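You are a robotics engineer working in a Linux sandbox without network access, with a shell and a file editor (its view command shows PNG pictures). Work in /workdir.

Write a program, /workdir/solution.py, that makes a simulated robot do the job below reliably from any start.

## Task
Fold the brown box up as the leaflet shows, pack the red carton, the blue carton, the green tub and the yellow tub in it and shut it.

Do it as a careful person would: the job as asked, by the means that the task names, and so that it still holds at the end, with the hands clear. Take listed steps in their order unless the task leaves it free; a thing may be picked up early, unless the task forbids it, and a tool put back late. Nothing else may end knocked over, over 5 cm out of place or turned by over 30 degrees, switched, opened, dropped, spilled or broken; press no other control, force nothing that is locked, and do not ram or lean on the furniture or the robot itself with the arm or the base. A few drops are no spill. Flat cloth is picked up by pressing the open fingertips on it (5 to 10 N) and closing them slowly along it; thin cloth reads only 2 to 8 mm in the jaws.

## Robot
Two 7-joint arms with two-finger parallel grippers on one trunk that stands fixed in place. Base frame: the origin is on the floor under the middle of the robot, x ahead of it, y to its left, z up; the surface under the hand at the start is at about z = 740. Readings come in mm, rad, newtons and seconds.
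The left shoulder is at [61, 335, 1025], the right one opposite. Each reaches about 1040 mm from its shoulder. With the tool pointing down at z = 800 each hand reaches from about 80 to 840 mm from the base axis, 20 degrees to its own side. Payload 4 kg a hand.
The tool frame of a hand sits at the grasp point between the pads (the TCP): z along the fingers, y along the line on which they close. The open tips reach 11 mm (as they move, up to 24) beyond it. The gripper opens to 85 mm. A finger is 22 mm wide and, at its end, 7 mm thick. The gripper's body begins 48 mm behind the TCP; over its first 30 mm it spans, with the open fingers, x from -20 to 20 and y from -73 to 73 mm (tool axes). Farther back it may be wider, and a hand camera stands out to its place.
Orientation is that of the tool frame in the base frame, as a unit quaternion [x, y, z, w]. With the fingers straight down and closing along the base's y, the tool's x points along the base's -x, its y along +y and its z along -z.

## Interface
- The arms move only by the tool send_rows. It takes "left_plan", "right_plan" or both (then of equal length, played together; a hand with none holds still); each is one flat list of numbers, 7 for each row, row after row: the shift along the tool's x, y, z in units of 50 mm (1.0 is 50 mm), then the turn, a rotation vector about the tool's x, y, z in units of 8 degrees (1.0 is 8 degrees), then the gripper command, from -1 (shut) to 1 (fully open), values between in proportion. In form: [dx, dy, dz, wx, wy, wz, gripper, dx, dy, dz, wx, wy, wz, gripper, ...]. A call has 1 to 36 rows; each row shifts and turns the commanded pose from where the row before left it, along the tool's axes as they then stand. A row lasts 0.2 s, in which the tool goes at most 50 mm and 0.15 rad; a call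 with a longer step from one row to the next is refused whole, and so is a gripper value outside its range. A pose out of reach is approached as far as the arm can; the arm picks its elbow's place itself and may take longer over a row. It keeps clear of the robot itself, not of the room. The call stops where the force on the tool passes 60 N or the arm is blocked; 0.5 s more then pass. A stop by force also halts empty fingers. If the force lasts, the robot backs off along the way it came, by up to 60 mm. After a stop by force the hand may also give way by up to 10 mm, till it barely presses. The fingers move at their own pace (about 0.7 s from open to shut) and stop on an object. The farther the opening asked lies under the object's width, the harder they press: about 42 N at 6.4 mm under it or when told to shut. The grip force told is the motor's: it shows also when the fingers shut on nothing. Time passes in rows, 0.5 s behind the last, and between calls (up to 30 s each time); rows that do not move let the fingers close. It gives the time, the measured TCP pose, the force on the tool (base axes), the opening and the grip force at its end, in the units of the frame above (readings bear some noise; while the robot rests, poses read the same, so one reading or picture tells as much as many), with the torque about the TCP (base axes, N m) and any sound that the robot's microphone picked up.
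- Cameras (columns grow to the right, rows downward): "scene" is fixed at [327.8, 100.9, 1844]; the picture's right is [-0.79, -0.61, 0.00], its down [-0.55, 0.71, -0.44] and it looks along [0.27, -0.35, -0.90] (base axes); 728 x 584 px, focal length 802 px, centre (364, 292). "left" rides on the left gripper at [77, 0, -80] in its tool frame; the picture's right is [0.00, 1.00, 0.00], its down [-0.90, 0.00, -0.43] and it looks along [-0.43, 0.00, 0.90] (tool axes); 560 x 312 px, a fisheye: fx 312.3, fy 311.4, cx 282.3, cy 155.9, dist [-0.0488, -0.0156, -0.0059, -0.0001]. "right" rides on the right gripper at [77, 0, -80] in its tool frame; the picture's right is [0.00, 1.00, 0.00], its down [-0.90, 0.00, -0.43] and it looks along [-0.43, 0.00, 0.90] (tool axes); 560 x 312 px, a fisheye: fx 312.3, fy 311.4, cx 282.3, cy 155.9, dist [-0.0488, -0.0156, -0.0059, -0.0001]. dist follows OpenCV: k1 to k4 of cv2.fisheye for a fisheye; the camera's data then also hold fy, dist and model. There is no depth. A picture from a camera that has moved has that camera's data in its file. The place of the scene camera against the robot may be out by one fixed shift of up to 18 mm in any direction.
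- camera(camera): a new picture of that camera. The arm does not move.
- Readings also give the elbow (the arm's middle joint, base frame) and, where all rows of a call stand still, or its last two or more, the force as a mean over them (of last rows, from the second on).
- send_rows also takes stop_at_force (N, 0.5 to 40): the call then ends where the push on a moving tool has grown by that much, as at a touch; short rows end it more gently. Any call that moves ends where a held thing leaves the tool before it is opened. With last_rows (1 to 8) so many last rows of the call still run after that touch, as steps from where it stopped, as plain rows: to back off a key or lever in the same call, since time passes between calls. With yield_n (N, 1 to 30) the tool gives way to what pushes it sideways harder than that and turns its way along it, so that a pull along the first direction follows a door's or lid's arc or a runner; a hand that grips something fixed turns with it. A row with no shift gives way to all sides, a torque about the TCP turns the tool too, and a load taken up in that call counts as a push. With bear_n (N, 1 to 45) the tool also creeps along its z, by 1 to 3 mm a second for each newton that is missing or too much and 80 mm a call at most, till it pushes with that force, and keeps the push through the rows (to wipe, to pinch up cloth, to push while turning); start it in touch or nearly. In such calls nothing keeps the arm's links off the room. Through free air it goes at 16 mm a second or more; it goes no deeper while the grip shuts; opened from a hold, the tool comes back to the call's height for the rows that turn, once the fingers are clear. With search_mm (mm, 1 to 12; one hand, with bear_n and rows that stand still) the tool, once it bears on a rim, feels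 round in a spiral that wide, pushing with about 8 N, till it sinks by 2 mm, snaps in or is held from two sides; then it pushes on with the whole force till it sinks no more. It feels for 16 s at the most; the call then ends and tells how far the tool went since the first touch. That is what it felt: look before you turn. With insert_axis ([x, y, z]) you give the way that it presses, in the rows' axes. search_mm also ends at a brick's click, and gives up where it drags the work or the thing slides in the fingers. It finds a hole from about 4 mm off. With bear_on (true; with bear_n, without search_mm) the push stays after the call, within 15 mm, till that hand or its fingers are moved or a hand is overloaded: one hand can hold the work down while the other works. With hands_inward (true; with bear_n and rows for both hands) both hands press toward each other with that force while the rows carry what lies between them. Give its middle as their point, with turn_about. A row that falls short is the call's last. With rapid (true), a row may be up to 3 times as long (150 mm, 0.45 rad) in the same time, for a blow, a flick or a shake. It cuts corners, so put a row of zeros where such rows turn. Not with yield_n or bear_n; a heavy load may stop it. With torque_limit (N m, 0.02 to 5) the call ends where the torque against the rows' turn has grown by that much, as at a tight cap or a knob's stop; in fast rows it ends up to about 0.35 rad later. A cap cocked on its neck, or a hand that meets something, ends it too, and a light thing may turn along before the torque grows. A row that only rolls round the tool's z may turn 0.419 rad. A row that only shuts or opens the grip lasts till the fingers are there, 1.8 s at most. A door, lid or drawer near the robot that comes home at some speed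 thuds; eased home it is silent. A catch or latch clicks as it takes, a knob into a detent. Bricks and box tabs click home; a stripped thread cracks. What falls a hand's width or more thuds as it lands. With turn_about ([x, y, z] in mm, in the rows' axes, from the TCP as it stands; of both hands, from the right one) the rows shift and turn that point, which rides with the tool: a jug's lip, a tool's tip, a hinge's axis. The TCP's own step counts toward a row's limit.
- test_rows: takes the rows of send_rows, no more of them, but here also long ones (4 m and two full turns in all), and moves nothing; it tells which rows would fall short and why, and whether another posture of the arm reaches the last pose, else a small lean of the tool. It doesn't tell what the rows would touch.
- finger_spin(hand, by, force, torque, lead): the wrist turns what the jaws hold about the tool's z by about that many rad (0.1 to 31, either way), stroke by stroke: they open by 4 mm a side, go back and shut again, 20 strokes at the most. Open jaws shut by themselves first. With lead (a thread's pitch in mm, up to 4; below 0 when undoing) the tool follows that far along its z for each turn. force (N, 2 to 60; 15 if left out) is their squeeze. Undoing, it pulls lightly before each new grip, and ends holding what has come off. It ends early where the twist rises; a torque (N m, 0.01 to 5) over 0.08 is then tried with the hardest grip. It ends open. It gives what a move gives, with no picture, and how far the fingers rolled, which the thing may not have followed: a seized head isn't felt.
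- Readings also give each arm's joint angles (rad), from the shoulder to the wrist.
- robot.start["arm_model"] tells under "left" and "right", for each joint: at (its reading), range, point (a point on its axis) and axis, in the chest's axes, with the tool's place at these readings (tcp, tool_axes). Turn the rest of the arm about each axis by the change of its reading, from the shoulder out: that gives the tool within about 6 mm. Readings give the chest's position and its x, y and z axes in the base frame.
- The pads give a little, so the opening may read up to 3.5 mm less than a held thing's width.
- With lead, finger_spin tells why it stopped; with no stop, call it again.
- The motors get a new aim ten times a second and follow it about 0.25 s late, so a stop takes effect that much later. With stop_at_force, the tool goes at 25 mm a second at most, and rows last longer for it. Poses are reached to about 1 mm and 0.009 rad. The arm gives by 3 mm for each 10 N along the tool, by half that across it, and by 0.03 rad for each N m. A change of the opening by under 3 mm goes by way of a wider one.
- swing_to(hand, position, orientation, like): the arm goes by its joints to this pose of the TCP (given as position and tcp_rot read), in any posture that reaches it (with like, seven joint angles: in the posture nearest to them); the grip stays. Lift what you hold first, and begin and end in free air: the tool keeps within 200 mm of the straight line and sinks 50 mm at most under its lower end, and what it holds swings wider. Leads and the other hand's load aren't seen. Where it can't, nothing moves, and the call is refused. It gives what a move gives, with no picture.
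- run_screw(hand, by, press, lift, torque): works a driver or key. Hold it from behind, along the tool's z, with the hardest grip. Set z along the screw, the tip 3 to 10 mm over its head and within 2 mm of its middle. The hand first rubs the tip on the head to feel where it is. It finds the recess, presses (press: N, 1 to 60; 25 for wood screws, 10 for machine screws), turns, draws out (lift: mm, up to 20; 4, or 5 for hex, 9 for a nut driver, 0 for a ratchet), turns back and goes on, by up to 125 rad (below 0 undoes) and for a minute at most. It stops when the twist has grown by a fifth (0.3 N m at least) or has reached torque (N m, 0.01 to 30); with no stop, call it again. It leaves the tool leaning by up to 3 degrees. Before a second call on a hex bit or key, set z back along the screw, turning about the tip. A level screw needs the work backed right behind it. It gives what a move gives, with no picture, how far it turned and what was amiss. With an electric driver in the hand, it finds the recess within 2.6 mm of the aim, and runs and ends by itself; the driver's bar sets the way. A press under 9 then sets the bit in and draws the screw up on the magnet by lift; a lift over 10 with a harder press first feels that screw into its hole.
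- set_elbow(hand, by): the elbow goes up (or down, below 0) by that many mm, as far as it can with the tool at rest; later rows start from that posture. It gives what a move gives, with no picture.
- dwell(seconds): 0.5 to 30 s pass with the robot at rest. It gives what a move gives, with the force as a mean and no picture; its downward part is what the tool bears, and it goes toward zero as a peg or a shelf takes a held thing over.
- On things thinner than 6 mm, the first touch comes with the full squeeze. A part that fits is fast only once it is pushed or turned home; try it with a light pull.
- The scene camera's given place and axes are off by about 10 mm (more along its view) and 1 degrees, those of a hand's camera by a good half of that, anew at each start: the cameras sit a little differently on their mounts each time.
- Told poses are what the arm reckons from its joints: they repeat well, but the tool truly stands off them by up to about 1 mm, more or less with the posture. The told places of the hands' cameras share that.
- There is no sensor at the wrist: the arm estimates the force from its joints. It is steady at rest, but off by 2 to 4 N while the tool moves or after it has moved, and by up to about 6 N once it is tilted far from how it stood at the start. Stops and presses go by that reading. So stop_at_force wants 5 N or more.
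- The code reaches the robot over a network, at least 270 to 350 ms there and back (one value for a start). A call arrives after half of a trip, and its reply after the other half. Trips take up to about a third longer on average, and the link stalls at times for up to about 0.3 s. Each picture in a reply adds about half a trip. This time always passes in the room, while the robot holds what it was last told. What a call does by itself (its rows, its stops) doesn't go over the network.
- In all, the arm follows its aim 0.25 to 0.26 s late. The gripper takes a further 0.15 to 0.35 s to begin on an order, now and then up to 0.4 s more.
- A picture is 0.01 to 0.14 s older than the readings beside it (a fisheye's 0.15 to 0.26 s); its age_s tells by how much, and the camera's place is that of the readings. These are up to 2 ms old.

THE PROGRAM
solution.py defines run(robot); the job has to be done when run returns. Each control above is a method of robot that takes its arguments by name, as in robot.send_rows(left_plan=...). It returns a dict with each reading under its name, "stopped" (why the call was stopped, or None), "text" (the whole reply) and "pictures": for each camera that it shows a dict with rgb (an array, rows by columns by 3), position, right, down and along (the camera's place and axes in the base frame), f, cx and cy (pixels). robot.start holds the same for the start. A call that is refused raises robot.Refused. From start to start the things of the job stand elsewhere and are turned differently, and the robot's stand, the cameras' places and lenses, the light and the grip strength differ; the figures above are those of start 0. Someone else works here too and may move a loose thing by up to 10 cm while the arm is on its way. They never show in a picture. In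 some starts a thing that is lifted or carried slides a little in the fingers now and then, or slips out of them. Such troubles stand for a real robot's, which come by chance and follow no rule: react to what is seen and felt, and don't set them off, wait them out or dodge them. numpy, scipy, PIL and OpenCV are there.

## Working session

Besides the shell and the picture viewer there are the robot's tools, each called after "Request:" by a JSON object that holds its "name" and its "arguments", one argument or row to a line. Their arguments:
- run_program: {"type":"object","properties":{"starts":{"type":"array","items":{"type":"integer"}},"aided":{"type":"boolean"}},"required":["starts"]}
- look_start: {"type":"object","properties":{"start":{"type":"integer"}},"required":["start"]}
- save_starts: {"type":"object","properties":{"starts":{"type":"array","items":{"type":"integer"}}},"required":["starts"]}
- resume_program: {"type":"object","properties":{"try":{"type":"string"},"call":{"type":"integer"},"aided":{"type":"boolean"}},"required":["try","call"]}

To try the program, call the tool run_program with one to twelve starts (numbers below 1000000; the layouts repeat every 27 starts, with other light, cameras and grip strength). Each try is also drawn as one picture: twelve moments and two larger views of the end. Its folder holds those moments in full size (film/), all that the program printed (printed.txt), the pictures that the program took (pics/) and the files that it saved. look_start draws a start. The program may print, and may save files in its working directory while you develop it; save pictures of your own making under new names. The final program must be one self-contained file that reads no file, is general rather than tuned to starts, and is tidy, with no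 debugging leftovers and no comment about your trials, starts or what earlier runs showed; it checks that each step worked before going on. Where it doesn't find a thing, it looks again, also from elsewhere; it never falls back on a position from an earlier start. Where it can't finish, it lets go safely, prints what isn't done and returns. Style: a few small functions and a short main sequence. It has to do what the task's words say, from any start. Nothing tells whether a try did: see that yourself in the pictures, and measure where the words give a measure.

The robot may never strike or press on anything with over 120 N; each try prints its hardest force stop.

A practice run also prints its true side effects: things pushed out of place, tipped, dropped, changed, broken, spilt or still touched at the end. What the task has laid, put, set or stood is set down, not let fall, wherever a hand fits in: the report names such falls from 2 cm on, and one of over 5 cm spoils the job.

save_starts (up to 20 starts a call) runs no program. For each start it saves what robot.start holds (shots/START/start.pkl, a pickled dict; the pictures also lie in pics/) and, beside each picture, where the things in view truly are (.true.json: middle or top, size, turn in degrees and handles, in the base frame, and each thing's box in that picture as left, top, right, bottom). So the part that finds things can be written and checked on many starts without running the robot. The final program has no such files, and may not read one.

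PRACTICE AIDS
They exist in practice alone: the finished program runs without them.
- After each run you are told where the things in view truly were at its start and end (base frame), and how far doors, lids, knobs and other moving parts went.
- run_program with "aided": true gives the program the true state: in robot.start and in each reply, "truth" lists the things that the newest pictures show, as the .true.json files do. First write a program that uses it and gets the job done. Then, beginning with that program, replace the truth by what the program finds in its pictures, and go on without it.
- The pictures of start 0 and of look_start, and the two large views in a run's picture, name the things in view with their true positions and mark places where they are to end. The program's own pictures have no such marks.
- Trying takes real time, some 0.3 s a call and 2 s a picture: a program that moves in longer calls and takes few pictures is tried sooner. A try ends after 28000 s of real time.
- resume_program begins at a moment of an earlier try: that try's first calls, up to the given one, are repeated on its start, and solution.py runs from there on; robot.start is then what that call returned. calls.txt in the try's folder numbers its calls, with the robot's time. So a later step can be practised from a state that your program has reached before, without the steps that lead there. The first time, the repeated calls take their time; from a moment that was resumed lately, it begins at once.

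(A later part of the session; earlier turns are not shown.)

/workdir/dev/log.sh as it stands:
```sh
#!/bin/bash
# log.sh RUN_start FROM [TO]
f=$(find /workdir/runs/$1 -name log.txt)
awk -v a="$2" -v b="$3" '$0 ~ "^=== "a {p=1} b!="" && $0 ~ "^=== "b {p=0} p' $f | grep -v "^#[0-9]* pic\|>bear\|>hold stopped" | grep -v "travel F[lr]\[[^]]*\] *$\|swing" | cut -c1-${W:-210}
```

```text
raise_back : the flap is not in the fingers
raise_back : the flap is not in the fingers
Not finished: raise_back  failed 4 times; the steps after it are not done.
end t= 695.5 calls 269

start 14: the program ran to its end; ended at 788 s after 306 calls; force stops 0; side effects: none; picture: runs/065_start14/film.png
truly, at the start (base frame, mm): brown box middle [517.0, -297.0, 741.0], turned -95.0 degrees; red carton middle [646.0, -23.0, 756.0], turned -70.0 degrees; brown box inside top [519.0, -297.0, 743.0], turned -95.0 degrees; blue carton middle [487.0, -83.0, 756.0], turned -35.0 degrees; green tub middle [618.0, -613.0, 756.0], turned 146.0 degrees; yellow tub middle [399.0, -463.0, 756.0], turned -84.0 degrees; brown box left front ear middle [421.0, -169.0, 741.0], turned to -0.0 degrees (shut 90.0, open 0.0); brown box left side middle [527.0, -178.0, 741.0], turned to 0.0 degrees (shut 90.0, open 0.0); brown box right front ear middle [400.0, -406.0, 741.0], turned to -0.0 degrees (shut 90.0, open 0.0); brown box right side middle [506.0, -416.0, 741.0], turned to 0.0 degrees (shut 90.0, open 0.0); brown box left back ear middle [631.0, -188.0, 741.0], turned to 0.0 degrees (shut 90.0, open 0.0); brown box front wall middle [413.0, -288.0, 741.0], turned to -0.0 degrees (shut 90.0, open 0.0); brown box wall top middle [387.0, -285.0, 741.0], turned to -0.0 degrees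 (shut 90.0, open 0.0); brown box inner wall middle [362.0, -283.0, 741.0], turned to 0.0 degrees (shut 90.0, open 0.0); brown box right back ear middle [610.0, -424.0, 741.0], turned to 0.0 degrees (shut 90.0, open 0.0); brown box back wall middle [621.0, -306.0, 741.0], turned to -0.0 degrees (shut 90.0, open 0.0)
truly, at the end (base frame, mm): brown box middle [456.0, -151.0, 741.0], turned -90.0 degrees; brown box inside top [458.0, -151.0, 743.0], turned -90.0 degrees; blue carton middle [486.0, -194.0, 759.0], turned -90.0 degrees; green tub middle [427.0, -107.0, 759.0], turned -169.0 degrees; ball knob middle [665.0, 342.0, 754.0], turned -90.0 degrees; brown box right side middle [456.0, -248.0, 764.0], turned to 90.5 degrees (shut 90.0, open 0.0); pivot pin middle [657.0, 412.0, 749.0], turned -90.0 degrees; brown box right lid wing middle [460.0, -240.0, 768.0], turned to 100.5 degrees (shut 90.0, open 0.0); brown box right back ear middle [534.0, -222.0, 764.0], turned to 89.4 degrees (shut 90.0, open 0.0); brown box left side middle [456.0, -55.0, 764.0], turned to 90.4 degrees (shut 90.0, open 0.0); brown box left lid wing middle [461.0, -63.0, 768.0], turned to 100.4 degrees (shut 90.0, open 0.0); brown box left back ear middle [535.0, -81.0, 764.0], turned to 89.4 degrees (shut 90.0, open 0.0); brown box lid middle [463.0, -151.0, 785.0], turned to 93.6 degrees (shut 90.0, open 0.0); red lever middle [725.0, 467.0, 756.0], turned -93.0 degrees; brown box wall top middle [378.0, -151.0, 786.0], turned to 90.6 degrees (shut 90.0, open 0.0); brown box back wall middle [539.0, -152.0, 764.0], turned to 87.3 degrees (shut 90.0, open 0.0)
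truly, parts that move: brown box left front ear turns from 90 (shut) to 0 (open) degrees: -0 at the start, -78.9 to 148 on the way, 89.6 at the end; brown box left side turns from 90 (shut) to 0 (open) degrees: 0 at the start, 0 to 161.5 on the way, 90.4 at the end; brown box right front ear turns from 90 (shut) to 0 (open) degrees: -0 at the start, -78.8 to 149.2 on the way, 89.6 at the end; brown box right side turns from 90 (shut) to 0 (open) degrees: 0 at the start, 0 to 161.7 on the way, 90.5 at the end; brown box left back ear turns from 90 (shut) to 0 (open) degrees: 0 at the start, -78.9 to 153.3 on the way, 89.4 at the end; brown box front wall turns from 90 (shut) to 0 (open) degrees: -0 at the start, -0 to 90.6 on the way, 89.3 at the end; brown box wall top turns from 90 (shut) to 0 (open) degrees: -0 at the start, -0 to 98.2 on the way, 90.6 at the end; brown box inner wall turns from 90 (shut) to 0 (open) degrees: 0 at the start, 0 to 108.1 on the way, 88.4 at the end
put_aside blue carton: the blue carton is not square in the fingers
The box is folded, packed and shut.
end t= 788.0 calls 306

start 16: the program ran to its end; ended at 817 s after 314 calls; force stops 0; side effects: none; picture: runs/065_start16/film.png
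truly, at the start (base frame, mm): brown box middle [504.0, -218.0, 741.0], turned -118.0 degrees; red carton middle [410.0, -8.0, 756.0], turned -21.0 degrees; brown box inside top [505.0, -219.0, 743.0], turned -118.0 degrees; blue carton middle [522.0, 51.0, 756.0], turned 154.0 degrees; green tub middle [520.0, -545.0, 756.0], turned 139.0 degrees; yellow tub middle [380.0, -418.0, 756.0], turned 98.0 degrees; brown box left front ear middle [464.0, -64.0, 741.0], turned to -0.0 degrees (shut 90.0, open 0.0); brown box inner wall middle [366.0, -147.0, 741.0], turned to 0.0 degrees (shut 90.0, open 0.0); brown box wall top middle [388.0, -158.0, 741.0], turned to -0.0 degrees (shut 90.0, open 0.0); brown box front wall middle [411.0, -170.0, 741.0], turned to -0.0 degrees (shut 90.0, open 0.0); brown box left side middle [559.0, -113.0, 741.0], turned to 0.0 degrees (shut 90.0, open 0.0); brown box right back ear middle [541.0, -372.0, 741.0], turned to 0.0 degrees (shut 90.0, open 0.0); brown box right lid wing middle [636.0, -411.0, 741.0], turned to 0.0 degrees (shut 90.0, open 0.0); brown box right front ear middle [354.0, -275.0, 741.0], turned to -0.0 degrees (shut 90.0, open 0.0); brown box right side middle [449.0, -324.0, 741.0], turned to 0.0 degrees (shut 90.0, open 0.0); brown box left back ear middle [651.0, -161.0, 741.0], turned to 0.0 degrees (shut 90.0, open 0.0)
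truly, at the end (base frame, mm): brown box middle [456.0, -150.0, 741.0], turned -90.0 degrees; brown box inside top [457.0, -150.0, 743.0], turned -90.0 degrees; ball knob middle [615.0, 392.0, 754.0], turned -90.0 degrees; brown box right side middle [456.0, -247.0, 764.0], turned to 90.3 degrees (shut 90.0, open 0.0); brown box right lid wing middle [461.0, -239.0, 768.0], turned to 100.4 degrees (shut 90.0, open 0.0); pivot pin middle [607.0, 462.0, 749.0], turned -90.0 degrees; brown box right back ear middle [534.0, -221.0, 764.0], turned to 89.4 degrees (shut 90.0, open 0.0); brown box left side middle [455.0, -54.0, 764.0], turned to 90.5 degrees (shut 90.0, open 0.0); brown box left lid wing middle [460.0, -61.0, 768.0], turned to 100.3 degrees (shut 90.0, open 0.0); brown box left back ear middle [534.0, -79.0, 764.0], turned to 89.4 degrees (shut 90.0, open 0.0); brown box lid middle [463.0, -150.0, 785.0], turned to 94.1 degrees (shut 90.0, open 0.0); red lever middle [675.0, 517.0, 756.0], turned -93.0 degrees; brown box wall top middle [377.0, -150.0, 786.0], turned to 90.8 degrees (shut 90.0, open 0.0); brown box back wall middle [538.0, -150.0, 764.0], turned to 87.3 degrees (shut 90.0, open 0.0); brown box lid flap middle [385.0, -150.0, 764.0], turned to 85.5 degrees (shut 90.0, open 0.0); brown box inner wall middle [381.0, -150.0, 764.0], turned to 88.3 degrees (shut 90.0, open 0.0)
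truly, parts that move: brown box left front ear turns from 90 (shut) to 0 (open) degrees: -0 at the start, -78.9 to 151.7 on the way, 89.6 at the end; brown box inner wall turns from 90 (shut) to 0 (open) degrees: 0 at the start, 0 to 108.3 on the way, 88.3 at the end; brown box wall top turns from 90 (shut) to 0 (open) degrees: -0 at the start, -0 to 98.1 on the way, 90.8 at the end; brown box front wall turns from 90 (shut) to 0 (open) degrees: -0 at the start, -0 to 90.6 on the way, 89.4 at the end; brown box left side turns from 90 (shut) to 0 (open) degrees: 0 at the start, -0.1 to 161.5 on the way, 90.5 at the end; brown box right back ear turns from 90 (shut) to 0 (open) degrees: 0 at the start, -78.9 to 152.2 on the way, 89.4 at the end; brown box right lid wing turns from 90 (shut) to 0 (open) degrees: 0 at the start, 0 to 172 on the way, 100.4 at the end; brown box right front ear turns from 90 (shut) to 0 (open) degrees: -0 at the start, -78.9 to 151 on the way, 89.6 at the end
pack green tub: the green tub is not square in the fingers
The box is folded, packed and shut.
end t= 817.0 calls 314

start 17: the program ran to its end; ended at 802 s after 316 calls; force stops 0; side effects: none; picture: runs/065_start17/film.png
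truly, at the start (base frame, mm): brown box middle [506.0, -251.0, 741.0], turned -121.0 degrees; red carton middle [773.0, -38.0, 756.0], turned 175.0 degrees; brown box inside top [507.0, -252.0, 743.0], turned -121.0 degrees; blue carton middle [570.0, 55.0, 756.0], turned 169.0 degrees; green tub middle [518.0, -554.0, 756.0], turned 49.0 degrees; yellow tub middle [394.0, -547.0, 756.0], turned -140.0 degrees; pivot pin middle [657.0, 462.0, 749.0], turned -90.0 degrees; brown box right side middle [444.0, -353.0, 741.0], turned to 0.0 degrees (shut 90.0, open 0.0); ball knob middle [665.0, 392.0, 754.0], turned -90.0 degrees; brown box right front ear middle [352.0, -297.0, 741.0], turned to -0.0 degrees (shut 90.0, open 0.0); brown box right back ear middle [532.0, -407.0, 741.0], turned to 0.0 degrees (shut 90.0, open 0.0); red lever middle [725.0, 517.0, 756.0], turned -93.0 degrees; brown box right lid wing middle [625.0, -452.0, 741.0], turned to 0.0 degrees (shut 90.0, open 0.0); steel ram middle [820.0, 548.0, 792.0], turned -90.0 degrees; brown box front wall middle [417.0, -197.0, 741.0], turned to -0.0 degrees (shut 90.0, open 0.0); brown box back wall middle [595.0, -305.0, 741.0], turned to -0.0 degrees (shut 90.0, open 0.0)
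truly, at the end (base frame, mm): brown box middle [464.0, -140.0, 741.0], turned -100.0 degrees; brown box inside top [466.0, -140.0, 743.0], turned -100.0 degrees; green tub middle [444.0, -94.0, 759.0], turned 84.0 degrees; brown box right side middle [447.0, -235.0, 764.0], turned to 90.0 degrees (shut 90.0, open 0.0); brown box right lid wing middle [453.0, -228.0, 768.0], turned to 100.5 degrees (shut 90.0, open 0.0); brown box right back ear middle [529.0, -224.0, 764.0], turned to 89.4 degrees (shut 90.0, open 0.0); brown box left side middle [482.0, -45.0, 764.0], turned to 90.0 degrees (shut 90.0, open 0.0); brown box left lid wing middle [485.0, -53.0, 768.0], turned to 100.2 degrees (shut 90.0, open 0.0); brown box left back ear middle [554.0, -84.0, 764.0], turned to 89.4 degrees (shut 90.0, open 0.0); brown box lid middle [471.0, -141.0, 785.0], turned to 93.8 degrees (shut 90.0, open 0.0); brown box back wall middle [546.0, -155.0, 764.0], turned to 87.3 degrees (shut 90.0, open 0.0); brown box wall top middle [387.0, -126.0, 786.0], turned to 93.3 degrees (shut 90.0, open 0.0)
truly, parts that move: brown box right side turns from 90 (shut) to 0 (open) degrees: 0 at the start, 0 to 161.7 on the way, 90 at the end; brown box right front ear turns from 90 (shut) to 0 (open) degrees: -0 at the start, -78.8 to 151.5 on the way, 89.6 at the end; brown box right back ear turns from 90 (shut) to 0 (open) degrees: 0 at the start, -78.9 to 154.4 on the way, 89.4 at the end; brown box right lid wing turns from 90 (shut) to 0 (open) degrees: 0 at the start, 0 to 172 on the way, 100.5 at the end; brown box front wall turns from 90 (shut) to 0 (open) degrees: -0 at the start, -0 to 90 on the way, 89.4 at the end; brown box back wall turns from 90 (shut) to 0 (open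) degrees: -0 at the start, -0.2 to 90.6 on the way, 87.3 at the end; brown box wall top turns from 90 (shut) to 0 (open) degrees: -0 at the start, -0 to 97.5 on the way, 93.3 at the end; brown box inner wall turns from 90 (shut) to 0 (open) degrees: 0 at the start, 0 to 108.5 on the way, 85.7 at the end
pack blue carton: stopped in row 22 (right hand): the held thing left the tool; the commanded pose is now the measured one
The box is folded, packed and shut.
end t= 801.8 calls 316

start 18: the program ran to its end; ended at 774 s after 300 calls; force stops 0; side effects: none; picture: runs/065_start18/film.png
truly, at the start (base frame, mm): brown box middle [582.0, -203.0, 741.0], turned -78.0 degrees; red carton middle [557.0, 5.0, 756.0], turned 148.0 degrees; brown box inside top [583.0, -202.0, 743.0], turned -78.0 degrees; blue carton middle [700.0, 15.0, 756.0], turned 113.0 degrees; green tub middle [552.0, -490.0, 756.0], turned 111.0 degrees; yellow tub middle [624.0, -403.0, 756.0], turned 28.0 degrees; brown box right front ear middle [503.0, -342.0, 741.0], turned to -0.0 degrees (shut 90.0, open 0.0); brown box left side middle [556.0, -86.0, 741.0], turned to 0.0 degrees (shut 90.0, open 0.0); brown box left back ear middle [657.0, -64.0, 741.0], turned to 0.0 degrees (shut 90.0, open 0.0); brown box right side middle [607.0, -319.0, 741.0], turned to 0.0 degrees (shut 90.0, open 0.0); brown box left front ear middle [452.0, -109.0, 741.0], turned to -0.0 degrees (shut 90.0, open 0.0); brown box wall top middle [454.0, -231.0, 741.0], turned to -0.0 degrees (shut 90.0, open 0.0); brown box inner wall middle [430.0, -236.0, 741.0], turned to 0.0 degrees (shut 90.0, open 0.0); brown box front wall middle [480.0, -225.0, 741.0], turned to -0.0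 degrees (shut 90.0, open 0.0); brown box left lid wing middle [759.0, -52.0, 741.0], turned to 0.0 degrees (shut 90.0, open 0.0); brown box back wall middle [683.0, -180.0, 741.0], turned to -0.0 degrees (shut 90.0, open 0.0)
truly, at the end (base frame, mm): brown box middle [506.0, -159.0, 741.0], turned -89.0 degrees; brown box inside top [507.0, -159.0, 743.0], turned -89.0 degrees; blue carton middle [538.0, -199.0, 759.0], turned 92.0 degrees; brown box right side middle [508.0, -255.0, 764.0], turned to 90.3 degrees (shut 90.0, open 0.0); brown box right lid wing middle [512.0, -248.0, 768.0], turned to 100.2 degrees (shut 90.0, open 0.0); ball knob middle [715.0, 392.0, 754.0], turned -90.0 degrees; brown box right back ear middle [586.0, -228.0, 764.0], turned to 89.4 degrees (shut 90.0, open 0.0); brown box left side middle [503.0, -63.0, 764.0], turned to 90.5 degrees (shut 90.0, open 0.0); brown box left lid wing middle [508.0, -70.0, 768.0], turned to 100.1 degrees (shut 90.0, open 0.0); pivot pin middle [707.0, 462.0, 749.0], turned -90.0 degrees; brown box wall top middle [427.0, -161.0, 787.0], turned to 85.5 degrees (shut 90.0, open 0.0); brown box lid middle [513.0, -159.0, 785.0], turned to 93.7 degrees (shut 90.0, open 0.0); brown box lid flap middle [436.0, -161.0, 766.0], turned to 85.9 degrees (shut 90.0, open 0.0); brown box left back ear middle [582.0, -86.0, 764.0], turned to 89.4 degrees (shut 90.0, open 0.0); brown box inner wall middle [431.0, -161.0, 765.0], turned to 93.6 degrees (shut 90.0, open 0.0); brown box front wall middle [424.0, -161.0, 764.0], turned to 89.4 degrees (shut 90.0, open 0.0)
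truly, parts that move: brown box right front ear turns from 90 (shut) to 0 (open) degrees: -0 at the start, -78.9 to 149.3 on the way, 89.6 at the end; brown box left side turns from 90 (shut) to 0 (open) degrees: 0 at the start, 0 to 161.2 on the way, 90.5 at the end; brown box left back ear turns from 90 (shut) to 0 (open) degrees: 0 at the start, -78.8 to 154.3 on the way, 89.4 at the end; brown box right side turns from 90 (shut) to 0 (open) degrees: 0 at the start, 0 to 161.6 on the way, 90.3 at the end; brown box left front ear turns from 90 (shut) to 0 (open) degrees: -0 at the start, -78.9 to 149.4 on the way, 89.6 at the end; brown box wall top turns from 90 (shut) to 0 (open) degrees: -0 at the start, -0 to 98.2 on the way, 85.5 at the end; brown box inner wall turns from 90 (shut) to 0 (open) degrees: 0 at the start, 0 to 108.8 on the way, 93.6 at the end; brown box front wall turns from 90 (shut) to 0 (open) degrees: -0 at the start, -0 to 90.6 on the way, 89.4 at the end
put_aside blue carton: the blue carton is not square in the fingers
The box is folded, packed and shut.
end t= 774.3 calls 300

start 19: the program ran to its end; ended at 817 s after 316 calls; force stops 0; side effects: none; picture: runs/065_start19/film.png
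truly, at the start (base frame, mm): brown box middle [590.0, -212.0, 741.0], turned -82.0 degrees; red carton middle [449.0, 13.0, 756.0], turned 102.0 degrees; brown box inside top [592.0, -212.0, 743.0], turned -82.0 degrees; blue carton middle [787.0, 8.0, 756.0], turned -130.0 degrees; green tub middle [701.0, -405.0, 756.0], turned 159.0 degrees; yellow tub middle [536.0, -457.0, 756.0], turned 18.0 degrees; brown box right front ear middle [501.0, -345.0, 741.0], turned to -0.0 degrees (shut 90.0, open 0.0); brown box right side middle [607.0, -330.0, 741.0], turned to 0.0 degrees (shut 90.0, open 0.0); brown box inner wall middle [436.0, -233.0, 741.0], turned to 0.0 degrees (shut 90.0, open 0.0); brown box left front ear middle [468.0, -109.0, 741.0], turned to -0.0 degrees (shut 90.0, open 0.0); brown box wall top middle [461.0, -230.0, 741.0], turned to -0.0 degrees (shut 90.0, open 0.0); brown box front wall middle [487.0, -226.0, 741.0], turned to -0.0 degrees (shut 90.0, open 0.0); brown box left side middle [574.0, -94.0, 741.0], turned to 0.0 degrees (shut 90.0, open 0.0); brown box right back ear middle [709.0, -315.0, 741.0], turned to 0.0 degrees (shut 90.0, open 0.0); brown box back wall middle [694.0, -198.0, 741.0], turned to -0.0 degrees (shut 90.0, open 0.0); brown box left back ear middle [677.0, -80.0, 741.0], turned to 0.0 degrees (shut 90.0, open 0.0)
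truly, at the end (base frame, mm): brown box middle [513.0, -163.0, 741.0], turned -88.0 degrees; brown box inside top [514.0, -163.0, 743.0], turned -88.0 degrees; green tub middle [481.0, -124.0, 759.0], turned -170.0 degrees; brown box right side middle [516.0, -259.0, 764.0], turned to 90.5 degrees (shut 90.0, open 0.0); brown box right lid wing middle [521.0, -252.0, 768.0], turned to 100.3 degrees (shut 90.0, open 0.0); brown box right back ear middle [594.0, -231.0, 764.0], turned to 89.4 degrees (shut 90.0, open 0.0); brown box left side middle [509.0, -67.0, 764.0], turned to 90.5 degrees (shut 90.0, open 0.0); brown box left lid wing middle [514.0, -74.0, 768.0], turned to 100.2 degrees (shut 90.0, open 0.0); brown box wall top middle [434.0, -166.0, 786.0], turned to 91.1 degrees (shut 90.0, open 0.0); brown box lid middle [520.0, -163.0, 785.0], turned to 93.7 degrees (shut 90.0, open 0.0); brown box lid flap middle [443.0, -166.0, 765.0], turned to 85.9 degrees (shut 90.0, open 0.0); brown box inner wall middle [438.0, -166.0, 764.0], turned to 88.0 degrees (shut 90.0, open 0.0); brown box front wall middle [431.0, -166.0, 764.0], turned to 89.4 degrees (shut 90.0, open 0.0); brown box left back ear middle [588.0, -89.0, 764.0], turned to 89.4 degrees (shut 90.0, open 0.0); brown box back wall middle [595.0, -160.0, 764.0], turned to 87.3 degrees (shut 90.0, open 0.0)
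truly, parts that move: brown box right front ear turns from 90 (shut) to 0 (open) degrees: -0 at the start, -78.9 to 153.5 on the way, 89.6 at the end; brown box right side turns from 90 (shut) to 0 (open) degrees: 0 at the start, 0 to 161.5 on the way, 90.5 at the end; brown box inner wall turns from 90 (shut) to 0 (open) degrees: 0 at the start, 0 to 101.9 on the way, 88 at the end; brown box left front ear turns from 90 (shut) to 0 (open) degrees: -0 at the start, -78.9 to 153.5 on the way, 89.6 at the end; brown box wall top turns from 90 (shut) to 0 (open) degrees: -0 at the start, -0 to 98.1 on the way, 91.1 at the end; brown box front wall turns from 90 (shut) to 0 (open) degrees: -0 at the start, -0 to 90.6 on the way, 89.4 at the end; brown box left side turns from 90 (shut) to 0 (open) degrees: 0 at the start, 0 to 161.3 on the way, 90.5 at the end; brown box right back ear turns from 90 (shut) to 0 (open) degrees: 0 at the start, -78.9 to 153.3 on the way, 89.4 at the end
pack green tub: the green tub is not square in the fingers
The box is folded, packed and shut.
end t= 816.6 calls 316

start 22: the program ran to its end; ended at 740 s after 290 calls; force stops 0; side effects: none; picture: runs/065_start22/film.png
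truly, at the start (base frame, mm): brown box middle [544.0, -258.0, 741.0], turned -77.0 degrees; red carton middle [777.0, -26.0, 756.0], turned 113.0 degrees; brown box inside top [545.0, -258.0, 743.0], turned -77.0 degrees; blue carton middle [526.0, -29.0, 756.0], turned 31.0 degrees; green tub middle [576.0, -537.0, 756.0], turned 77.0 degrees; yellow tub middle [778.0, -463.0, 756.0], turned -168.0 degrees; brown box right front ear middle [467.0, -398.0, 741.0], turned to -0.0 degrees (shut 90.0, open 0.0); brown box right side middle [571.0, -374.0, 741.0], turned to 0.0 degrees (shut 90.0, open 0.0); brown box left side middle [516.0, -142.0, 741.0], turned to 0.0 degrees (shut 90.0, open 0.0); brown box front wall middle [442.0, -282.0, 741.0], turned to -0.0 degrees (shut 90.0, open 0.0); brown box wall top middle [417.0, -288.0, 741.0], turned to -0.0 degrees (shut 90.0, open 0.0); brown box inner wall middle [392.0, -293.0, 741.0], turned to -0.0 degrees (shut 90.0, open 0.0); brown box left front ear middle [412.0, -166.0, 741.0], turned to -0.0 degrees (shut 90.0, open 0.0); brown box right back ear middle [672.0, -350.0, 741.0], turned to 0.0 degrees (shut 90.0, open 0.0); brown box left back ear middle [617.0, -119.0, 741.0], turned to 0.0 degrees (shut 90.0, open 0.0); brown box back wall middle [645.0, -234.0, 741.0], turned to -0.0 degrees (shut 90.0, open 0.0)
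truly, at the end (base frame, mm): brown box middle [502.0, -150.0, 741.0], turned -89.0 degrees; brown box inside top [503.0, -149.0, 743.0], turned -89.0 degrees; brown box right side middle [504.0, -246.0, 764.0], turned to 90.5 degrees (shut 90.0, open 0.0); brown box right lid wing middle [508.0, -238.0, 768.0], turned to 100.3 degrees (shut 90.0, open 0.0); ball knob middle [715.0, 392.0, 754.0], turned -90.0 degrees; brown box left side middle [500.0, -53.0, 764.0], turned to 89.7 degrees (shut 90.0, open 0.0); brown box left lid wing middle [504.0, -61.0, 768.0], turned to 100.4 degrees (shut 90.0, open 0.0); brown box right back ear middle [582.0, -219.0, 764.0], turned to 89.4 degrees (shut 90.0, open 0.0); brown box left back ear middle [579.0, -77.0, 764.0], turned to 89.4 degrees (shut 90.0, open 0.0); brown box lid middle [509.0, -149.0, 785.0], turned to 93.7 degrees (shut 90.0, open 0.0); brown box wall top middle [423.0, -151.0, 786.0], turned to 92.4 degrees (shut 90.0, open 0.0); brown box lid flap middle [431.0, -151.0, 766.0], turned to 85.9 degrees (shut 90.0, open 0.0); brown box inner wall middle [427.0, -151.0, 764.0], turned to 86.7 degrees (shut 90.0, open 0.0); brown box front wall middle [420.0, -151.0, 764.0], turned to 89.4 degrees (shut 90.0, open 0.0); brown box back wall middle [584.0, -148.0, 764.0], turned to 87.3 degrees (shut 90.0, open 0.0)
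truly, parts that move: brown box right front ear turns from 90 (shut) to 0 (open) degrees: -0 at the start, -78.8 to 151.3 on the way, 89.6 at the end; brown box right side turns from 90 (shut) to 0 (open) degrees: 0 at the start, 0 to 161.4 on the way, 90.5 at the end; brown box left side turns from 90 (shut) to 0 (open) degrees: 0 at the start, -0.1 to 161.4 on the way, 89.7 at the end; brown box front wall turns from 90 (shut) to 0 (open) degrees: -0 at the start, -0 to 90.6 on the way, 89.4 at the end; brown box wall top turns from 90 (shut) to 0 (open) degrees: -0 at the start, -0 to 98.3 on the way, 92.4 at the end; brown box inner wall turns from 90 (shut) to 0 (open) degrees: -0 at the start, -0 to 109.3 on the way, 86.7 at the end; brown box left front ear turns from 90 (shut) to 0 (open) degrees: -0 at the start, -78.8 to 151 on the way, 89.6 at the end; brown box right back ear turns from 90 (shut) to 0 (open) degrees: 0 at the start, -78.9 to 156.9 on the way, 89.4 at the end
The box is folded, packed and shut.
end t= 739.7 calls 290

start 23: the program ran to its end; ended at 745 s after 292 calls; force stops 0; side effects: none; picture: runs/065_start23/film.png
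truly, at the start (base frame, mm): brown box middle [549.0, -313.0, 741.0], turned -96.0 degrees; red carton middle [455.0, -95.0, 756.0], turned -152.0 degrees; brown box inside top [550.0, -313.0, 743.0], turned -96.0 degrees; blue carton middle [609.0, -42.0, 756.0], turned -34.0 degrees; green tub middle [488.0, -570.0, 756.0], turned 129.0 degrees; yellow tub middle [628.0, -628.0, 756.0], turned 29.0 degrees; brown box right front ear middle [430.0, -419.0, 741.0], turned to -0.0 degrees (shut 90.0, open 0.0); brown box right side middle [536.0, -431.0, 741.0], turned to 0.0 degrees (shut 90.0, open 0.0); brown box left front ear middle [455.0, -183.0, 741.0], turned to -0.0 degrees (shut 90.0, open 0.0); brown box left side middle [561.0, -194.0, 741.0], turned to 0.0 degrees (shut 90.0, open 0.0); brown box inner wall middle [394.0, -296.0, 741.0], turned to 0.0 degrees (shut 90.0, open 0.0); brown box wall top middle [419.0, -299.0, 741.0], turned to -0.0 degrees (shut 90.0, open 0.0); brown box front wall middle [445.0, -301.0, 741.0], turned to -0.0 degrees (shut 90.0, open 0.0); brown box right back ear middle [639.0, -442.0, 741.0], turned to 0.0 degrees (shut 90.0, open 0.0); brown box left back ear middle [665.0, -205.0, 741.0], turned to 0.0 degrees (shut 90.0, open 0.0); brown box back wall middle [652.0, -324.0, 741.0], turned to -0.0 degrees (shut 90.0, open 0.0)
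truly, at the end (base frame, mm): brown box middle [449.0, -156.0, 741.0], turned -90.0 degrees; brown box inside top [451.0, -156.0, 743.0], turned -90.0 degrees; green tub middle [421.0, -113.0, 759.0], turned 174.0 degrees; ball knob middle [615.0, 292.0, 754.0], turned -90.0 degrees; pivot pin middle [607.0, 362.0, 749.0], turned -90.0 degrees; brown box right side middle [450.0, -253.0, 764.0], turned to 90.4 degrees (shut 90.0, open 0.0); brown box right lid wing middle [454.0, -245.0, 768.0], turned to 100.3 degrees (shut 90.0, open 0.0); red lever middle [675.0, 417.0, 756.0], turned -93.0 degrees; brown box right back ear middle [528.0, -227.0, 764.0], turned to 89.4 degrees (shut 90.0, open 0.0); brown box left side middle [449.0, -60.0, 764.0], turned to 90.4 degrees (shut 90.0, open 0.0); brown box left lid wing middle [453.0, -67.0, 768.0], turned to 100.2 degrees (shut 90.0, open 0.0); brown box left back ear middle [527.0, -85.0, 764.0], turned to 89.4 degrees (shut 90.0, open 0.0); brown box lid middle [456.0, -156.0, 785.0], turned to 93.7 degrees (shut 90.0, open 0.0); brown box wall top middle [371.0, -157.0, 786.0], turned to 90.9 degrees (shut 90.0, open 0.0); brown box back wall middle [532.0, -156.0, 764.0], turned to 87.3 degrees (shut 90.0, open 0.0); wooden holder middle [770.0, 422.0, 755.0], turned -90.0 degrees
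truly, parts that move: brown box right front ear turns from 90 (shut) to 0 (open) degrees: -0 at the start, -78.8 to 149.4 on the way, 89.6 at the end; brown box right side turns from 90 (shut) to 0 (open) degrees: 0 at the start, 0 to 161.8 on the way, 90.4 at the end; brown box left front ear turns from 90 (shut) to 0 (open) degrees: -0 at the start, -78.9 to 151.2 on the way, 89.6 at the end; brown box left side turns from 90 (shut) to 0 (open) degrees: 0 at the start, -0.1 to 161.5 on the way, 90.4 at the end; brown box inner wall turns from 90 (shut) to 0 (open) degrees: 0 at the start, 0 to 102.8 on the way, 88.2 at the end; brown box wall top turns from 90 (shut) to 0 (open) degrees: -0 at the start, -0 to 98.1 on the way, 90.9 at the end; brown box front wall turns from 90 (shut) to 0 (open) degrees: -0 at the start, -0 to 90.6 on the way, 89.4 at the end; brown box right back ear turns from 90 (shut) to 0 (open) degrees: 0 at the start, -78.9 to 153.2 on the way, 89.4 at the end
The box is folded, packed and shut.
end t= 744.9 calls 292

start 24: the program ran to its end; ended at 753 s after 290 calls; force stops 0; side effects: none; picture: runs/065_start24/film.png
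truly, at the start (base frame, mm): brown box middle [532.0, -256.0, 741.0], turned -70.0 degrees; red carton middle [542.0, 70.0, 756.0], turned -172.0 degrees; brown box inside top [533.0, -256.0, 743.0], turned -70.0 degrees; blue carton middle [533.0, -17.0, 756.0], turned 80.0 degrees; green tub middle [554.0, -465.0, 756.0], turned -19.0 degrees; yellow tub middle [434.0, -546.0, 756.0], turned 141.0 degrees; pivot pin middle [657.0, 462.0, 749.0], turned -90.0 degrees; ball knob middle [665.0, 392.0, 754.0], turned -90.0 degrees; red lever middle [725.0, 517.0, 756.0], turned -93.0 degrees; brown box right front ear middle [473.0, -405.0, 741.0], turned to -0.0 degrees (shut 90.0, open 0.0); steel ram middle [820.0, 548.0, 792.0], turned -90.0 degrees; finger guard middle [820.0, 496.0, 774.0], turned -90.0 degrees; brown box right side middle [573.0, -368.0, 741.0], turned to 0.0 degrees (shut 90.0, open 0.0); brown box inner wall middle [386.0, -311.0, 741.0], turned to 0.0 degrees (shut 90.0, open 0.0); brown box wall top middle [410.0, -302.0, 741.0], turned to -0.0 degrees (shut 90.0, open 0.0); brown box front wall middle [434.0, -293.0, 741.0], turned to -0.0 degrees (shut 90.0, open 0.0)
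truly, at the end (base frame, mm): brown box middle [450.0, -161.0, 741.0], turned -88.0 degrees; brown box inside top [452.0, -161.0, 743.0], turned -88.0 degrees; blue carton middle [482.0, -200.0, 759.0], turned 92.0 degrees; brown box right side middle [453.0, -257.0, 764.0], turned to 90.5 degrees (shut 90.0, open 0.0); brown box right lid wing middle [457.0, -249.0, 768.0], turned to 100.4 degrees (shut 90.0, open 0.0); brown box right back ear middle [530.0, -229.0, 764.0], turned to 89.4 degrees (shut 90.0, open 0.0); pivot pin middle [657.0, 462.0, 749.0], turned -90.0 degrees; brown box left side middle [447.0, -64.0, 764.0], turned to 90.3 degrees (shut 90.0, open 0.0); brown box left lid wing middle [452.0, -72.0, 768.0], turned to 100.3 degrees (shut 90.0, open 0.0); brown box lid middle [457.0, -160.0, 785.0], turned to 93.9 degrees (shut 90.0, open 0.0); brown box left back ear middle [526.0, -87.0, 764.0], turned to 89.4 degrees (shut 90.0, open 0.0); brown box wall top middle [371.0, -163.0, 786.0], turned to 92.1 degrees (shut 90.0, open 0.0); brown box back wall middle [533.0, -158.0, 764.0], turned to 87.3 degrees (shut 90.0, open 0.0); brown box lid flap middle [380.0, -163.0, 765.0], turned to 85.7 degrees (shut 90.0, open 0.0); brown box inner wall middle [375.0, -163.0, 764.0], turned to 87.0 degrees (shut 90.0, open 0.0); brown box front wall middle [368.0, -163.0, 764.0], turned to 89.4 degrees (shut 90.0, open 0.0)
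truly, parts that move: brown box right front ear turns from 90 (shut) to 0 (open) degrees: -0 at the start, -78.9 to 152.6 on the way, 89.6 at the end; brown box right side turns from 90 (shut) to 0 (open) degrees: 0 at the start, 0 to 161.6 on the way, 90.5 at the end; brown box inner wall turns from 90 (shut) to 0 (open) degrees: 0 at the start, 0 to 109.1 on the way, 87 at the end; brown box wall top turns from 90 (shut) to 0 (open) degrees: -0 at the start, -0 to 98.1 on the way, 92.1 at the end; brown box front wall turns from 90 (shut) to 0 (open) degrees: -0 at the start, -0 to 90.6 on the way, 89.4 at the end; brown box right back ear turns from 90 (shut) to 0 (open) degrees: 0 at the start, -78.9 to 155.4 on the way, 89.4 at the end; brown box back wall turns from 90 (shut) to 0 (open) degrees: -0 at the start, -0.2 to 90.6 on the way, 87.3 at the end; brown box left front ear turns from 90 (shut) to 0 (open) degrees: -0 at the start, -78.9 to 151.5 on the way, 89.6 at the end
shut : a pose was out of reach
The box is folded, packed and shut.
end t= 753.1 calls 290

start 25: the program ran to its end; ended at 771 s after 307 calls; force stops 0; side effects: none; picture: runs/065_start25/film.png
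truly, at the start (base frame, mm): brown box middle [571.0, -252.0, 741.0], turned -109.0 degrees; red carton middle [722.0, 71.0, 756.0], turned 98.0 degrees; brown box inside top [572.0, -252.0, 743.0], turned -109.0 degrees; blue carton middle [512.0, 4.0, 756.0], turned 84.0 degrees; green tub middle [629.0, -580.0, 756.0], turned 166.0 degrees; yellow tub middle [499.0, -447.0, 756.0], turned 37.0 degrees; brown box left front ear middle [509.0, -105.0, 741.0], turned to -0.0 degrees (shut 90.0, open 0.0); brown box right side middle [532.0, -365.0, 741.0], turned to 0.0 degrees (shut 90.0, open 0.0); brown box right back ear middle [630.0, -398.0, 741.0], turned to 0.0 degrees (shut 90.0, open 0.0); brown box left side middle [610.0, -139.0, 741.0], turned to 0.0 degrees (shut 90.0, open 0.0); brown box inner wall middle [424.0, -201.0, 741.0], turned to 0.0 degrees (shut 90.0, open 0.0); brown box wall top middle [448.0, -209.0, 741.0], turned to -0.0 degrees (shut 90.0, open 0.0); brown box front wall middle [472.0, -218.0, 741.0], turned to -0.0 degrees (shut 90.0, open 0.0); brown box right front ear middle [431.0, -329.0, 741.0], turned to -0.0 degrees (shut 90.0, open 0.0); brown box right lid wing middle [730.0, -423.0, 741.0], turned to 0.0 degrees (shut 90.0, open 0.0); brown box left back ear middle [707.0, -173.0, 741.0], turned to 0.0 degrees (shut 90.0, open 0.0)
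truly, at the end (base frame, mm): brown box middle [453.0, -151.0, 741.0], turned -91.0 degrees; red carton middle [482.0, -110.0, 759.0], turned 89.0 degrees; brown box inside top [454.0, -151.0, 743.0], turned -91.0 degrees; blue carton middle [482.0, -190.0, 759.0], turned 89.0 degrees; ball knob middle [665.0, 392.0, 754.0], turned -90.0 degrees; brown box right side middle [451.0, -247.0, 764.0], turned to 90.5 degrees (shut 90.0, open 0.0); brown box right lid wing middle [456.0, -240.0, 768.0], turned to 100.4 degrees (shut 90.0, open 0.0); brown box right back ear middle [530.0, -223.0, 764.0], turned to 89.4 degrees (shut 90.0, open 0.0); pivot pin middle [657.0, 462.0, 749.0], turned -90.0 degrees; brown box left side middle [454.0, -54.0, 764.0], turned to 90.5 degrees (shut 90.0, open 0.0); brown box left lid wing middle [458.0, -62.0, 768.0], turned to 100.1 degrees (shut 90.0, open 0.0); brown box left back ear middle [532.0, -81.0, 764.0], turned to 89.4 degrees (shut 90.0, open 0.0); brown box lid middle [460.0, -151.0, 785.0], turned to 93.7 degrees (shut 90.0, open 0.0); brown box wall top middle [374.0, -149.0, 787.0], turned to 90.3 degrees (shut 90.0, open 0.0); brown box back wall middle [535.0, -152.0, 764.0], turned to 87.3 degrees (shut 90.0, open 0.0); brown box lid flap middle [382.0, -149.0, 766.0], turned to 85.9 degrees (shut 90.0, open 0.0)
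truly, parts that move: brown box left front ear turns from 90 (shut) to 0 (open) degrees: -0 at the start, -78.9 to 150.5 on the way, 89.6 at the end; brown box right side turns from 90 (shut) to 0 (open) degrees: 0 at the start, 0 to 161.6 on the way, 90.5 at the end; brown box right back ear turns from 90 (shut) to 0 (open) degrees: 0 at the start, -78.8 to 155.9 on the way, 89.4 at the end; brown box left side turns from 90 (shut) to 0 (open) degrees: 0 at the start, 0 to 161.3 on the way, 90.5 at the end; brown box inner wall turns from 90 (shut) to 0 (open) degrees: 0 at the start, 0 to 108.9 on the way, 88.7 at the end; brown box wall top turns from 90 (shut) to 0 (open) degrees: -0 at the start, -0 to 98.2 on the way, 90.3 at the end; brown box front wall turns from 90 (shut) to 0 (open) degrees: -0 at the start, -0 to 90.6 on the way, 89.3 at the end; brown box right front ear turns from 90 (shut) to 0 (open) degrees: -0 at the start, -78.9 to 149.4 on the way, 89.6 at the end
pack yellow tub: stopped in row 13 (right hand): the held thing left the tool; the commanded pose is now the measured one
The box is folded, packed and shut.
end t= 771.2 calls 307
```

```bash
cd /workdir; sh dev/log.sh 065_start13 "fold_flap" | cut -c1-230 | head -60; tail -3 runs/065_start13/calls.txt
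```

```text
=== fold_flap from call 174 t=454.0 cpu=5
   fit 0.97 box 516.6,-158.6,-87.8 err 1.6,0.4,0.2 front=90 top=90 inner=90 flap=-5/0 ls=90/91 lfe=84/90 lbe=87/87 rs=90/91 rfe=81 rbe=81/85 rw=102/101
#178 t=461.8 fold_flap>crease Fl[-3  3 26] 
#179 t=469.9 fold_flap>crease Fl[-5  4 26] 
#180 t=474.9 fold_flap>crease Fl[-4  3 25] 
   fit 0.95 box 513.6,-153.9,-89.4 err 2.6,1.1,-0.4 front=90 top=90 inner=90 flap=50/1 ls=90/91 lfe=84/90 lbe=87/87 rs=90/91 rfe=81 rbe=81/85 rw=102/101
=== fold_wing left from call 182 t=478.4 cpu=6
#183 t=481.3 fold_wing>hold>let_go>lift_off el[ -4   3 -27] 
#187 t=489.6 fold_wing>hold  stopped in row 7 (right hand): touch
   fit 0.79 box 511.2,-154.2,-88.6 err -0.8,-0.2,0.4 front=90 top=90 inner=90 flap=50/1 ls=90/90 lfe=84/90 lbe=87/87 rs=90/91 rfe=81 rbe=81/85 rw=102/101
   flute left wing 0 0.4
#193 t=500.4 fold_wing>crease Fr[-1  0 31] 
#194 t=508.4 fold_wing>crease Fl[-3 11 -4] Fr[-1 -1 30] 
#195 t=516.5 fold_wing>crease Fl[-2  3  9] Fr[ 0 -3 31] 
#196 t=520.8 fold_wing>crease Fr[-1 -3 32] 
   fit 0.92 box 507.2,-154.3,-89.5 err -6.8,-0.3,0.5 front=90 top=90 inner=90 flap=50/1 ls=90/90 lfe=84/90 lbe=87/87 lw=100/101 rs=90/90 rfe=81 rbe=81/85 rw=102/101
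   flute left wing 99 100.7
=== raise_back from call 198 t=522.4 cpu=6
#199 t=525.2 raise_back>hold>let_go>lift_off er[ -6   0 -28] 
#203 t=533.9 raise_back>hold  stopped in row 6 (left hand): touch
   fit 0.95 box 513.5,-152.9,-90.1 err 0.5,1.1,-0.1 front=90/89 top=90/91 inner=90/88 flap=50 ls=90/90 lfe=84/90 lbe=87/87 lw=99 rs=90/90 rfe=81/90 rbe=81/85 rw=102
#209 t=550.1 raise_back Fl[-3  2 28] 
raise_back : the flap is not in the fingers
#210 t=553.9 stand_back>stand_back Fl[-4  2 30] 
#212 t=558.4 stand_back>stand_back Fl[-4  2 29] 
#213 t=561.4 stand_back>stand_back el[ -3   2 -23] 
   fit 0.97 box 510.6,-151.5,-90.2 err 0.6,-0.5,-0.2 front=90/89 top=90/91 inner=90/88 back=2/0 lid=-6 flap=50 ls=90/90 lfe=84/90 lbe=87/87 lw=99/101 rs=90/90 rfe=81 rbe=81/85 rw=102
#221 t=578.0 raise_back>hold  stopped in row 6 (left hand): touch
   fit 0.95 box 511.7,-151.6,-90.1 err 0.7,0.4,-0.1 front=90/89 top=90/91 inner=90/88 back=4/0 lid=-6 flap=50 ls=90/90 lfe=84/90 lbe=87/87 lw=99 rs=90/90 rfe=81/90 rbe=81/85 rw=102
#227 t=594.2 raise_back Fl[-4  2 30] 
raise_back : the flap is not in the fingers
#228 t=597.4 stand_back>stand_back Fl[-3  3 29] 
#230 t=602.0 stand_back>stand_back Fl[-3  2 29] 
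#231 t=605.0 stand_back>stand_back el[ -3   3 -22] 
   fit 0.96 box 508.6,-149.2,-90.2 err 1.6,-0.2,-0.2 front=90/89 top=90/91 inner=90/88 back=2/-0 lid=-5 flap=50 ls=90/90 lfe=84/90 lbe=87/87 lw=99/101 rs=90/90 rfe=81 rbe=81/85 rw=102
#239 t=622.5 raise_back>hold  stopped in row 6 (left hand): touch
   fit 0.96 box 509.0,-149.1,-90.2 err 1.0,0.9,-0.2 front=90/89 top=90/91 inner=90/88 back=4/0 lid=-5 flap=50 ls=90/90 lfe=84/90 lbe=87/87 lw=99 rs=90/90 rfe=81/90 rbe=81/85 rw=102
#245 t=637.8 raise_back Fl[-3  2 29] 
raise_back : the flap is not in the fingers
#246 t=640.8 stand_back>stand_back Fl[-3  2 29] 
#248 t=645.4 stand_back>stand_back Fl[-3  2 29] 
#249 t=648.4 stand_back>stand_back el[ -2   4 -22] 
   fit 0.97 box 506.5,-147.0,-90.3 err 0.5,-0.0,-0.3 front=90/89 top=90/91 inner=90/88 back=2/-0 lid=-5 flap=50 ls=90/90 lfe=84/90 lbe=87/87 lw=99/101 rs=90/90 rfe=81 rbe=81/85 rw=102
#257 t=665.3 raise_back>hold  stopped in row 6 (left hand): touch
   fit 0.95 box 506.6,-147.6,-90.3 err 0.6,0.4,-0.3 front=90/89 top=90/91 inner=90/88 back=4/0 lid=-5 flap=50 ls=90/90 lfe=84/90 lbe=87/87 lw=99 rs=90/90 rfe=81/90 rbe=81/85 rw=102
#263 t=681.6 raise_back Fl[-3  2 30] 
raise_back : the flap is not in the fingers
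Not finished: raise_back  failed 4 times; the steps after it are not done.
#264 t=684.7 stand_back>stand_back Fl[-2  2 30] 
#266 t=689.2 stand_back>stand_back Fl[-3  2 30] 
#267 t=692.2 stand_back>stand_back el[ -3   3 -22] 
end t= 695.5 calls 269
267 692.2 s send_rows
268 694.5 s swing_to
269 695.5 s send_rows
```

```bash
cd /workdir; python3 dev/sheet.py 065_start13 177 181 065_start22 $(grep "pic right fold_flap" runs/065_start22/log.txt | sed 's/#//; s/ .*//' | tr '\n' ' '); for s in 10 12 13 14 16 17 18 19 22 23 24 25; do echo "-- $s"; sh dev/log.sh 065_start$s "fold_flap" "fold_wing left" | grep "fit\|crease" | sed 's/front=.*inner=[0-9/]* //; s/ ls=.*//' | tr '\n' '|' | tr -s ' '| cut -c1-330; echo; done
```

```text
-- 10
 fit 1.00 box 519.2,-166.0,-87.4 err 2.2,-1.0,-0.4 flap=-4/0|#167 t=429.2 fold_flap>crease Fl[-2 3 32] |#168 t=437.2 fold_flap>crease Fl[-4 2 32] Fr[8 2 1] |#169 t=442.2 fold_flap>crease Fl[-4 2 32] | fit 0.96 box 516.7,-163.7,-88.3 err 1.7,-1.7,-0.3 flap=50/45|

-- 12
 fit 0.96 box 515.2,-160.0,-89.0 err -0.8,-3.0,0.0 flap=-4/0|#184 t=476.7 fold_flap>crease Fl[-3 2 32] |#185 t=484.8 fold_flap>crease Fl[-6 3 32] Fr[11 -1 1] |#186 t=490.0 fold_flap>crease Fl[-6 2 32] | fit 0.94 box 511.8,-156.2,-90.2 err -0.2,-3.2,-0.2 flap=54/50|

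-- 13
 fit 0.97 box 516.6,-158.6,-87.8 err 1.6,0.4,0.2 flap=-5/0|#178 t=461.8 fold_flap>crease Fl[-3 3 26] |#179 t=469.9 fold_flap>crease Fl[-5 4 26] |#180 t=474.9 fold_flap>crease Fl[-4 3 25] | fit 0.95 box 513.6,-153.9,-89.4 err 2.6,1.1,-0.4 flap=50/1|

-- 14
 fit 1.00 box 461.8,-158.2,-88.5 err -1.2,0.8,0.5 flap=-4/0|#188 t=480.3 fold_flap>crease Fl[-1 2 32] |#189 t=488.5 fold_flap>crease Fl[-3 0 33] Fr[10 0 2] |#190 t=493.6 fold_flap>crease Fl[-3 0 31] | fit 0.94 box 459.1,-155.3,-89.7 err 0.1,-0.3,0.3 flap=52/47|

-- 16
 fit 0.99 box 460.7,-156.7,-88.2 err 0.7,-0.7,0.8 flap=-5/0|#178 t=476.6 fold_flap>crease Fl[ 0 1 30] |#179 t=484.8 fold_flap>crease Fl[-3 1 32] Fr[ 8 1 -2] |#180 t=490.1 fold_flap>crease Fl[-3 1 31] | fit 0.96 box 457.6,-153.7,-89.2 err 0.6,-0.7,0.8 flap=48/46|

-- 17
 fit 1.00 box 475.3,-149.2,-97.7 err -1.7,-0.2,0.3 flap=-2/0|#179 t=455.2 fold_flap>crease Fl[-1 1 32] |#180 t=463.3 fold_flap>crease Fl[-5 0 34] Fr[10 2 0] |#181 t=469.1 fold_flap>crease Fl[-5 3 33] | fit 0.99 box 472.8,-144.4,-99.3 err -1.2,-0.4,0.7 flap=49/47|

-- 18
 fit 0.98 box 513.1,-165.5,-86.7 err -0.9,0.5,0.3 flap=-4/0|#182 t=466.0 fold_flap>crease Fl[-2 3 32] |#183 t=474.1 fold_flap>crease Fl[-4 2 33] Fr[11 1 0] |#184 t=479.4 fold_flap>crease Fl[-4 2 32] | fit 1.00 box 510.1,-162.2,-88.0 err 0.1,-0.2,0.0 flap=52/48|

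-- 19
 fit 0.97 box 518.7,-170.7,-86.2 err 2.7,-3.7,0.8 flap=-4/0|#172 t=455.9 fold_flap>crease Fl[-2 2 31] |#173 t=463.9 fold_flap>crease Fl[-2 1 34] Fr[10 0 2] |#174 t=469.0 fold_flap>crease Fl[-1 0 33] | fit 0.94 box 516.9,-169.4,-86.9 err 1.9,-4.4,1.1 flap=53/48|

-- 22
 fit 0.98 box 509.8,-159.9,-87.0 err -1.2,-1.9,0.0 flap=-5/0|#172 t=435.1 fold_flap>crease Fl[-5 2 32] |#173 t=443.1 fold_flap>crease Fl[-6 1 32] Fr[ 8 0 -1] |#174 t=449.0 fold_flap>crease Fl[-6 2 30] | fit 1.00 box 505.6,-155.7,-88.6 err -1.4,-1.7,0.4 flap=53/48|

-- 23
 fit 0.96 box 460.3,-160.8,-88.0 err 0.3,1.2,0.0 flap=-5/0|#174 t=443.9 fold_flap>crease Fl[-2 2 32] |#175 t=452.0 fold_flap>crease Fl[-4 2 33] Fr[ 8 0 -1] |#176 t=457.8 fold_flap>crease Fl[-5 2 32] | fit 0.97 box 457.7,-157.5,-89.1 err 0.7,0.5,-0.1 flap=51/46|

-- 24
 fit 0.96 box 461.0,-167.1,-86.0 err -1.0,-0.1,0.0 flap=-5/0|#165 t=420.8 fold_flap>crease Fl[-2 1 31] |#166 t=428.9 fold_flap>crease Fl[-4 2 31] Fr[ 9 2 -2] |#167 t=433.9 fold_flap>crease Fl[-4 2 31] | fit 0.98 box 456.9,-163.0,-87.4 err -1.1,0.0,0.6 flap=50/46|

-- 25
 fit 0.94 box 461.6,-157.8,-88.7 err -1.4,-0.8,0.3 flap=-5/0|#172 t=440.7 fold_flap>crease Fl[-2 1 31] |#173 t=448.7 fold_flap>crease Fl[-4 2 32] Fr[6 0 2] |#174 t=454.2 fold_flap>crease Fl[-4 1 33] | fit 1.00 box 456.6,-154.4,-90.0 err -2.4,-1.4,0.0 flap=50/47|
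```

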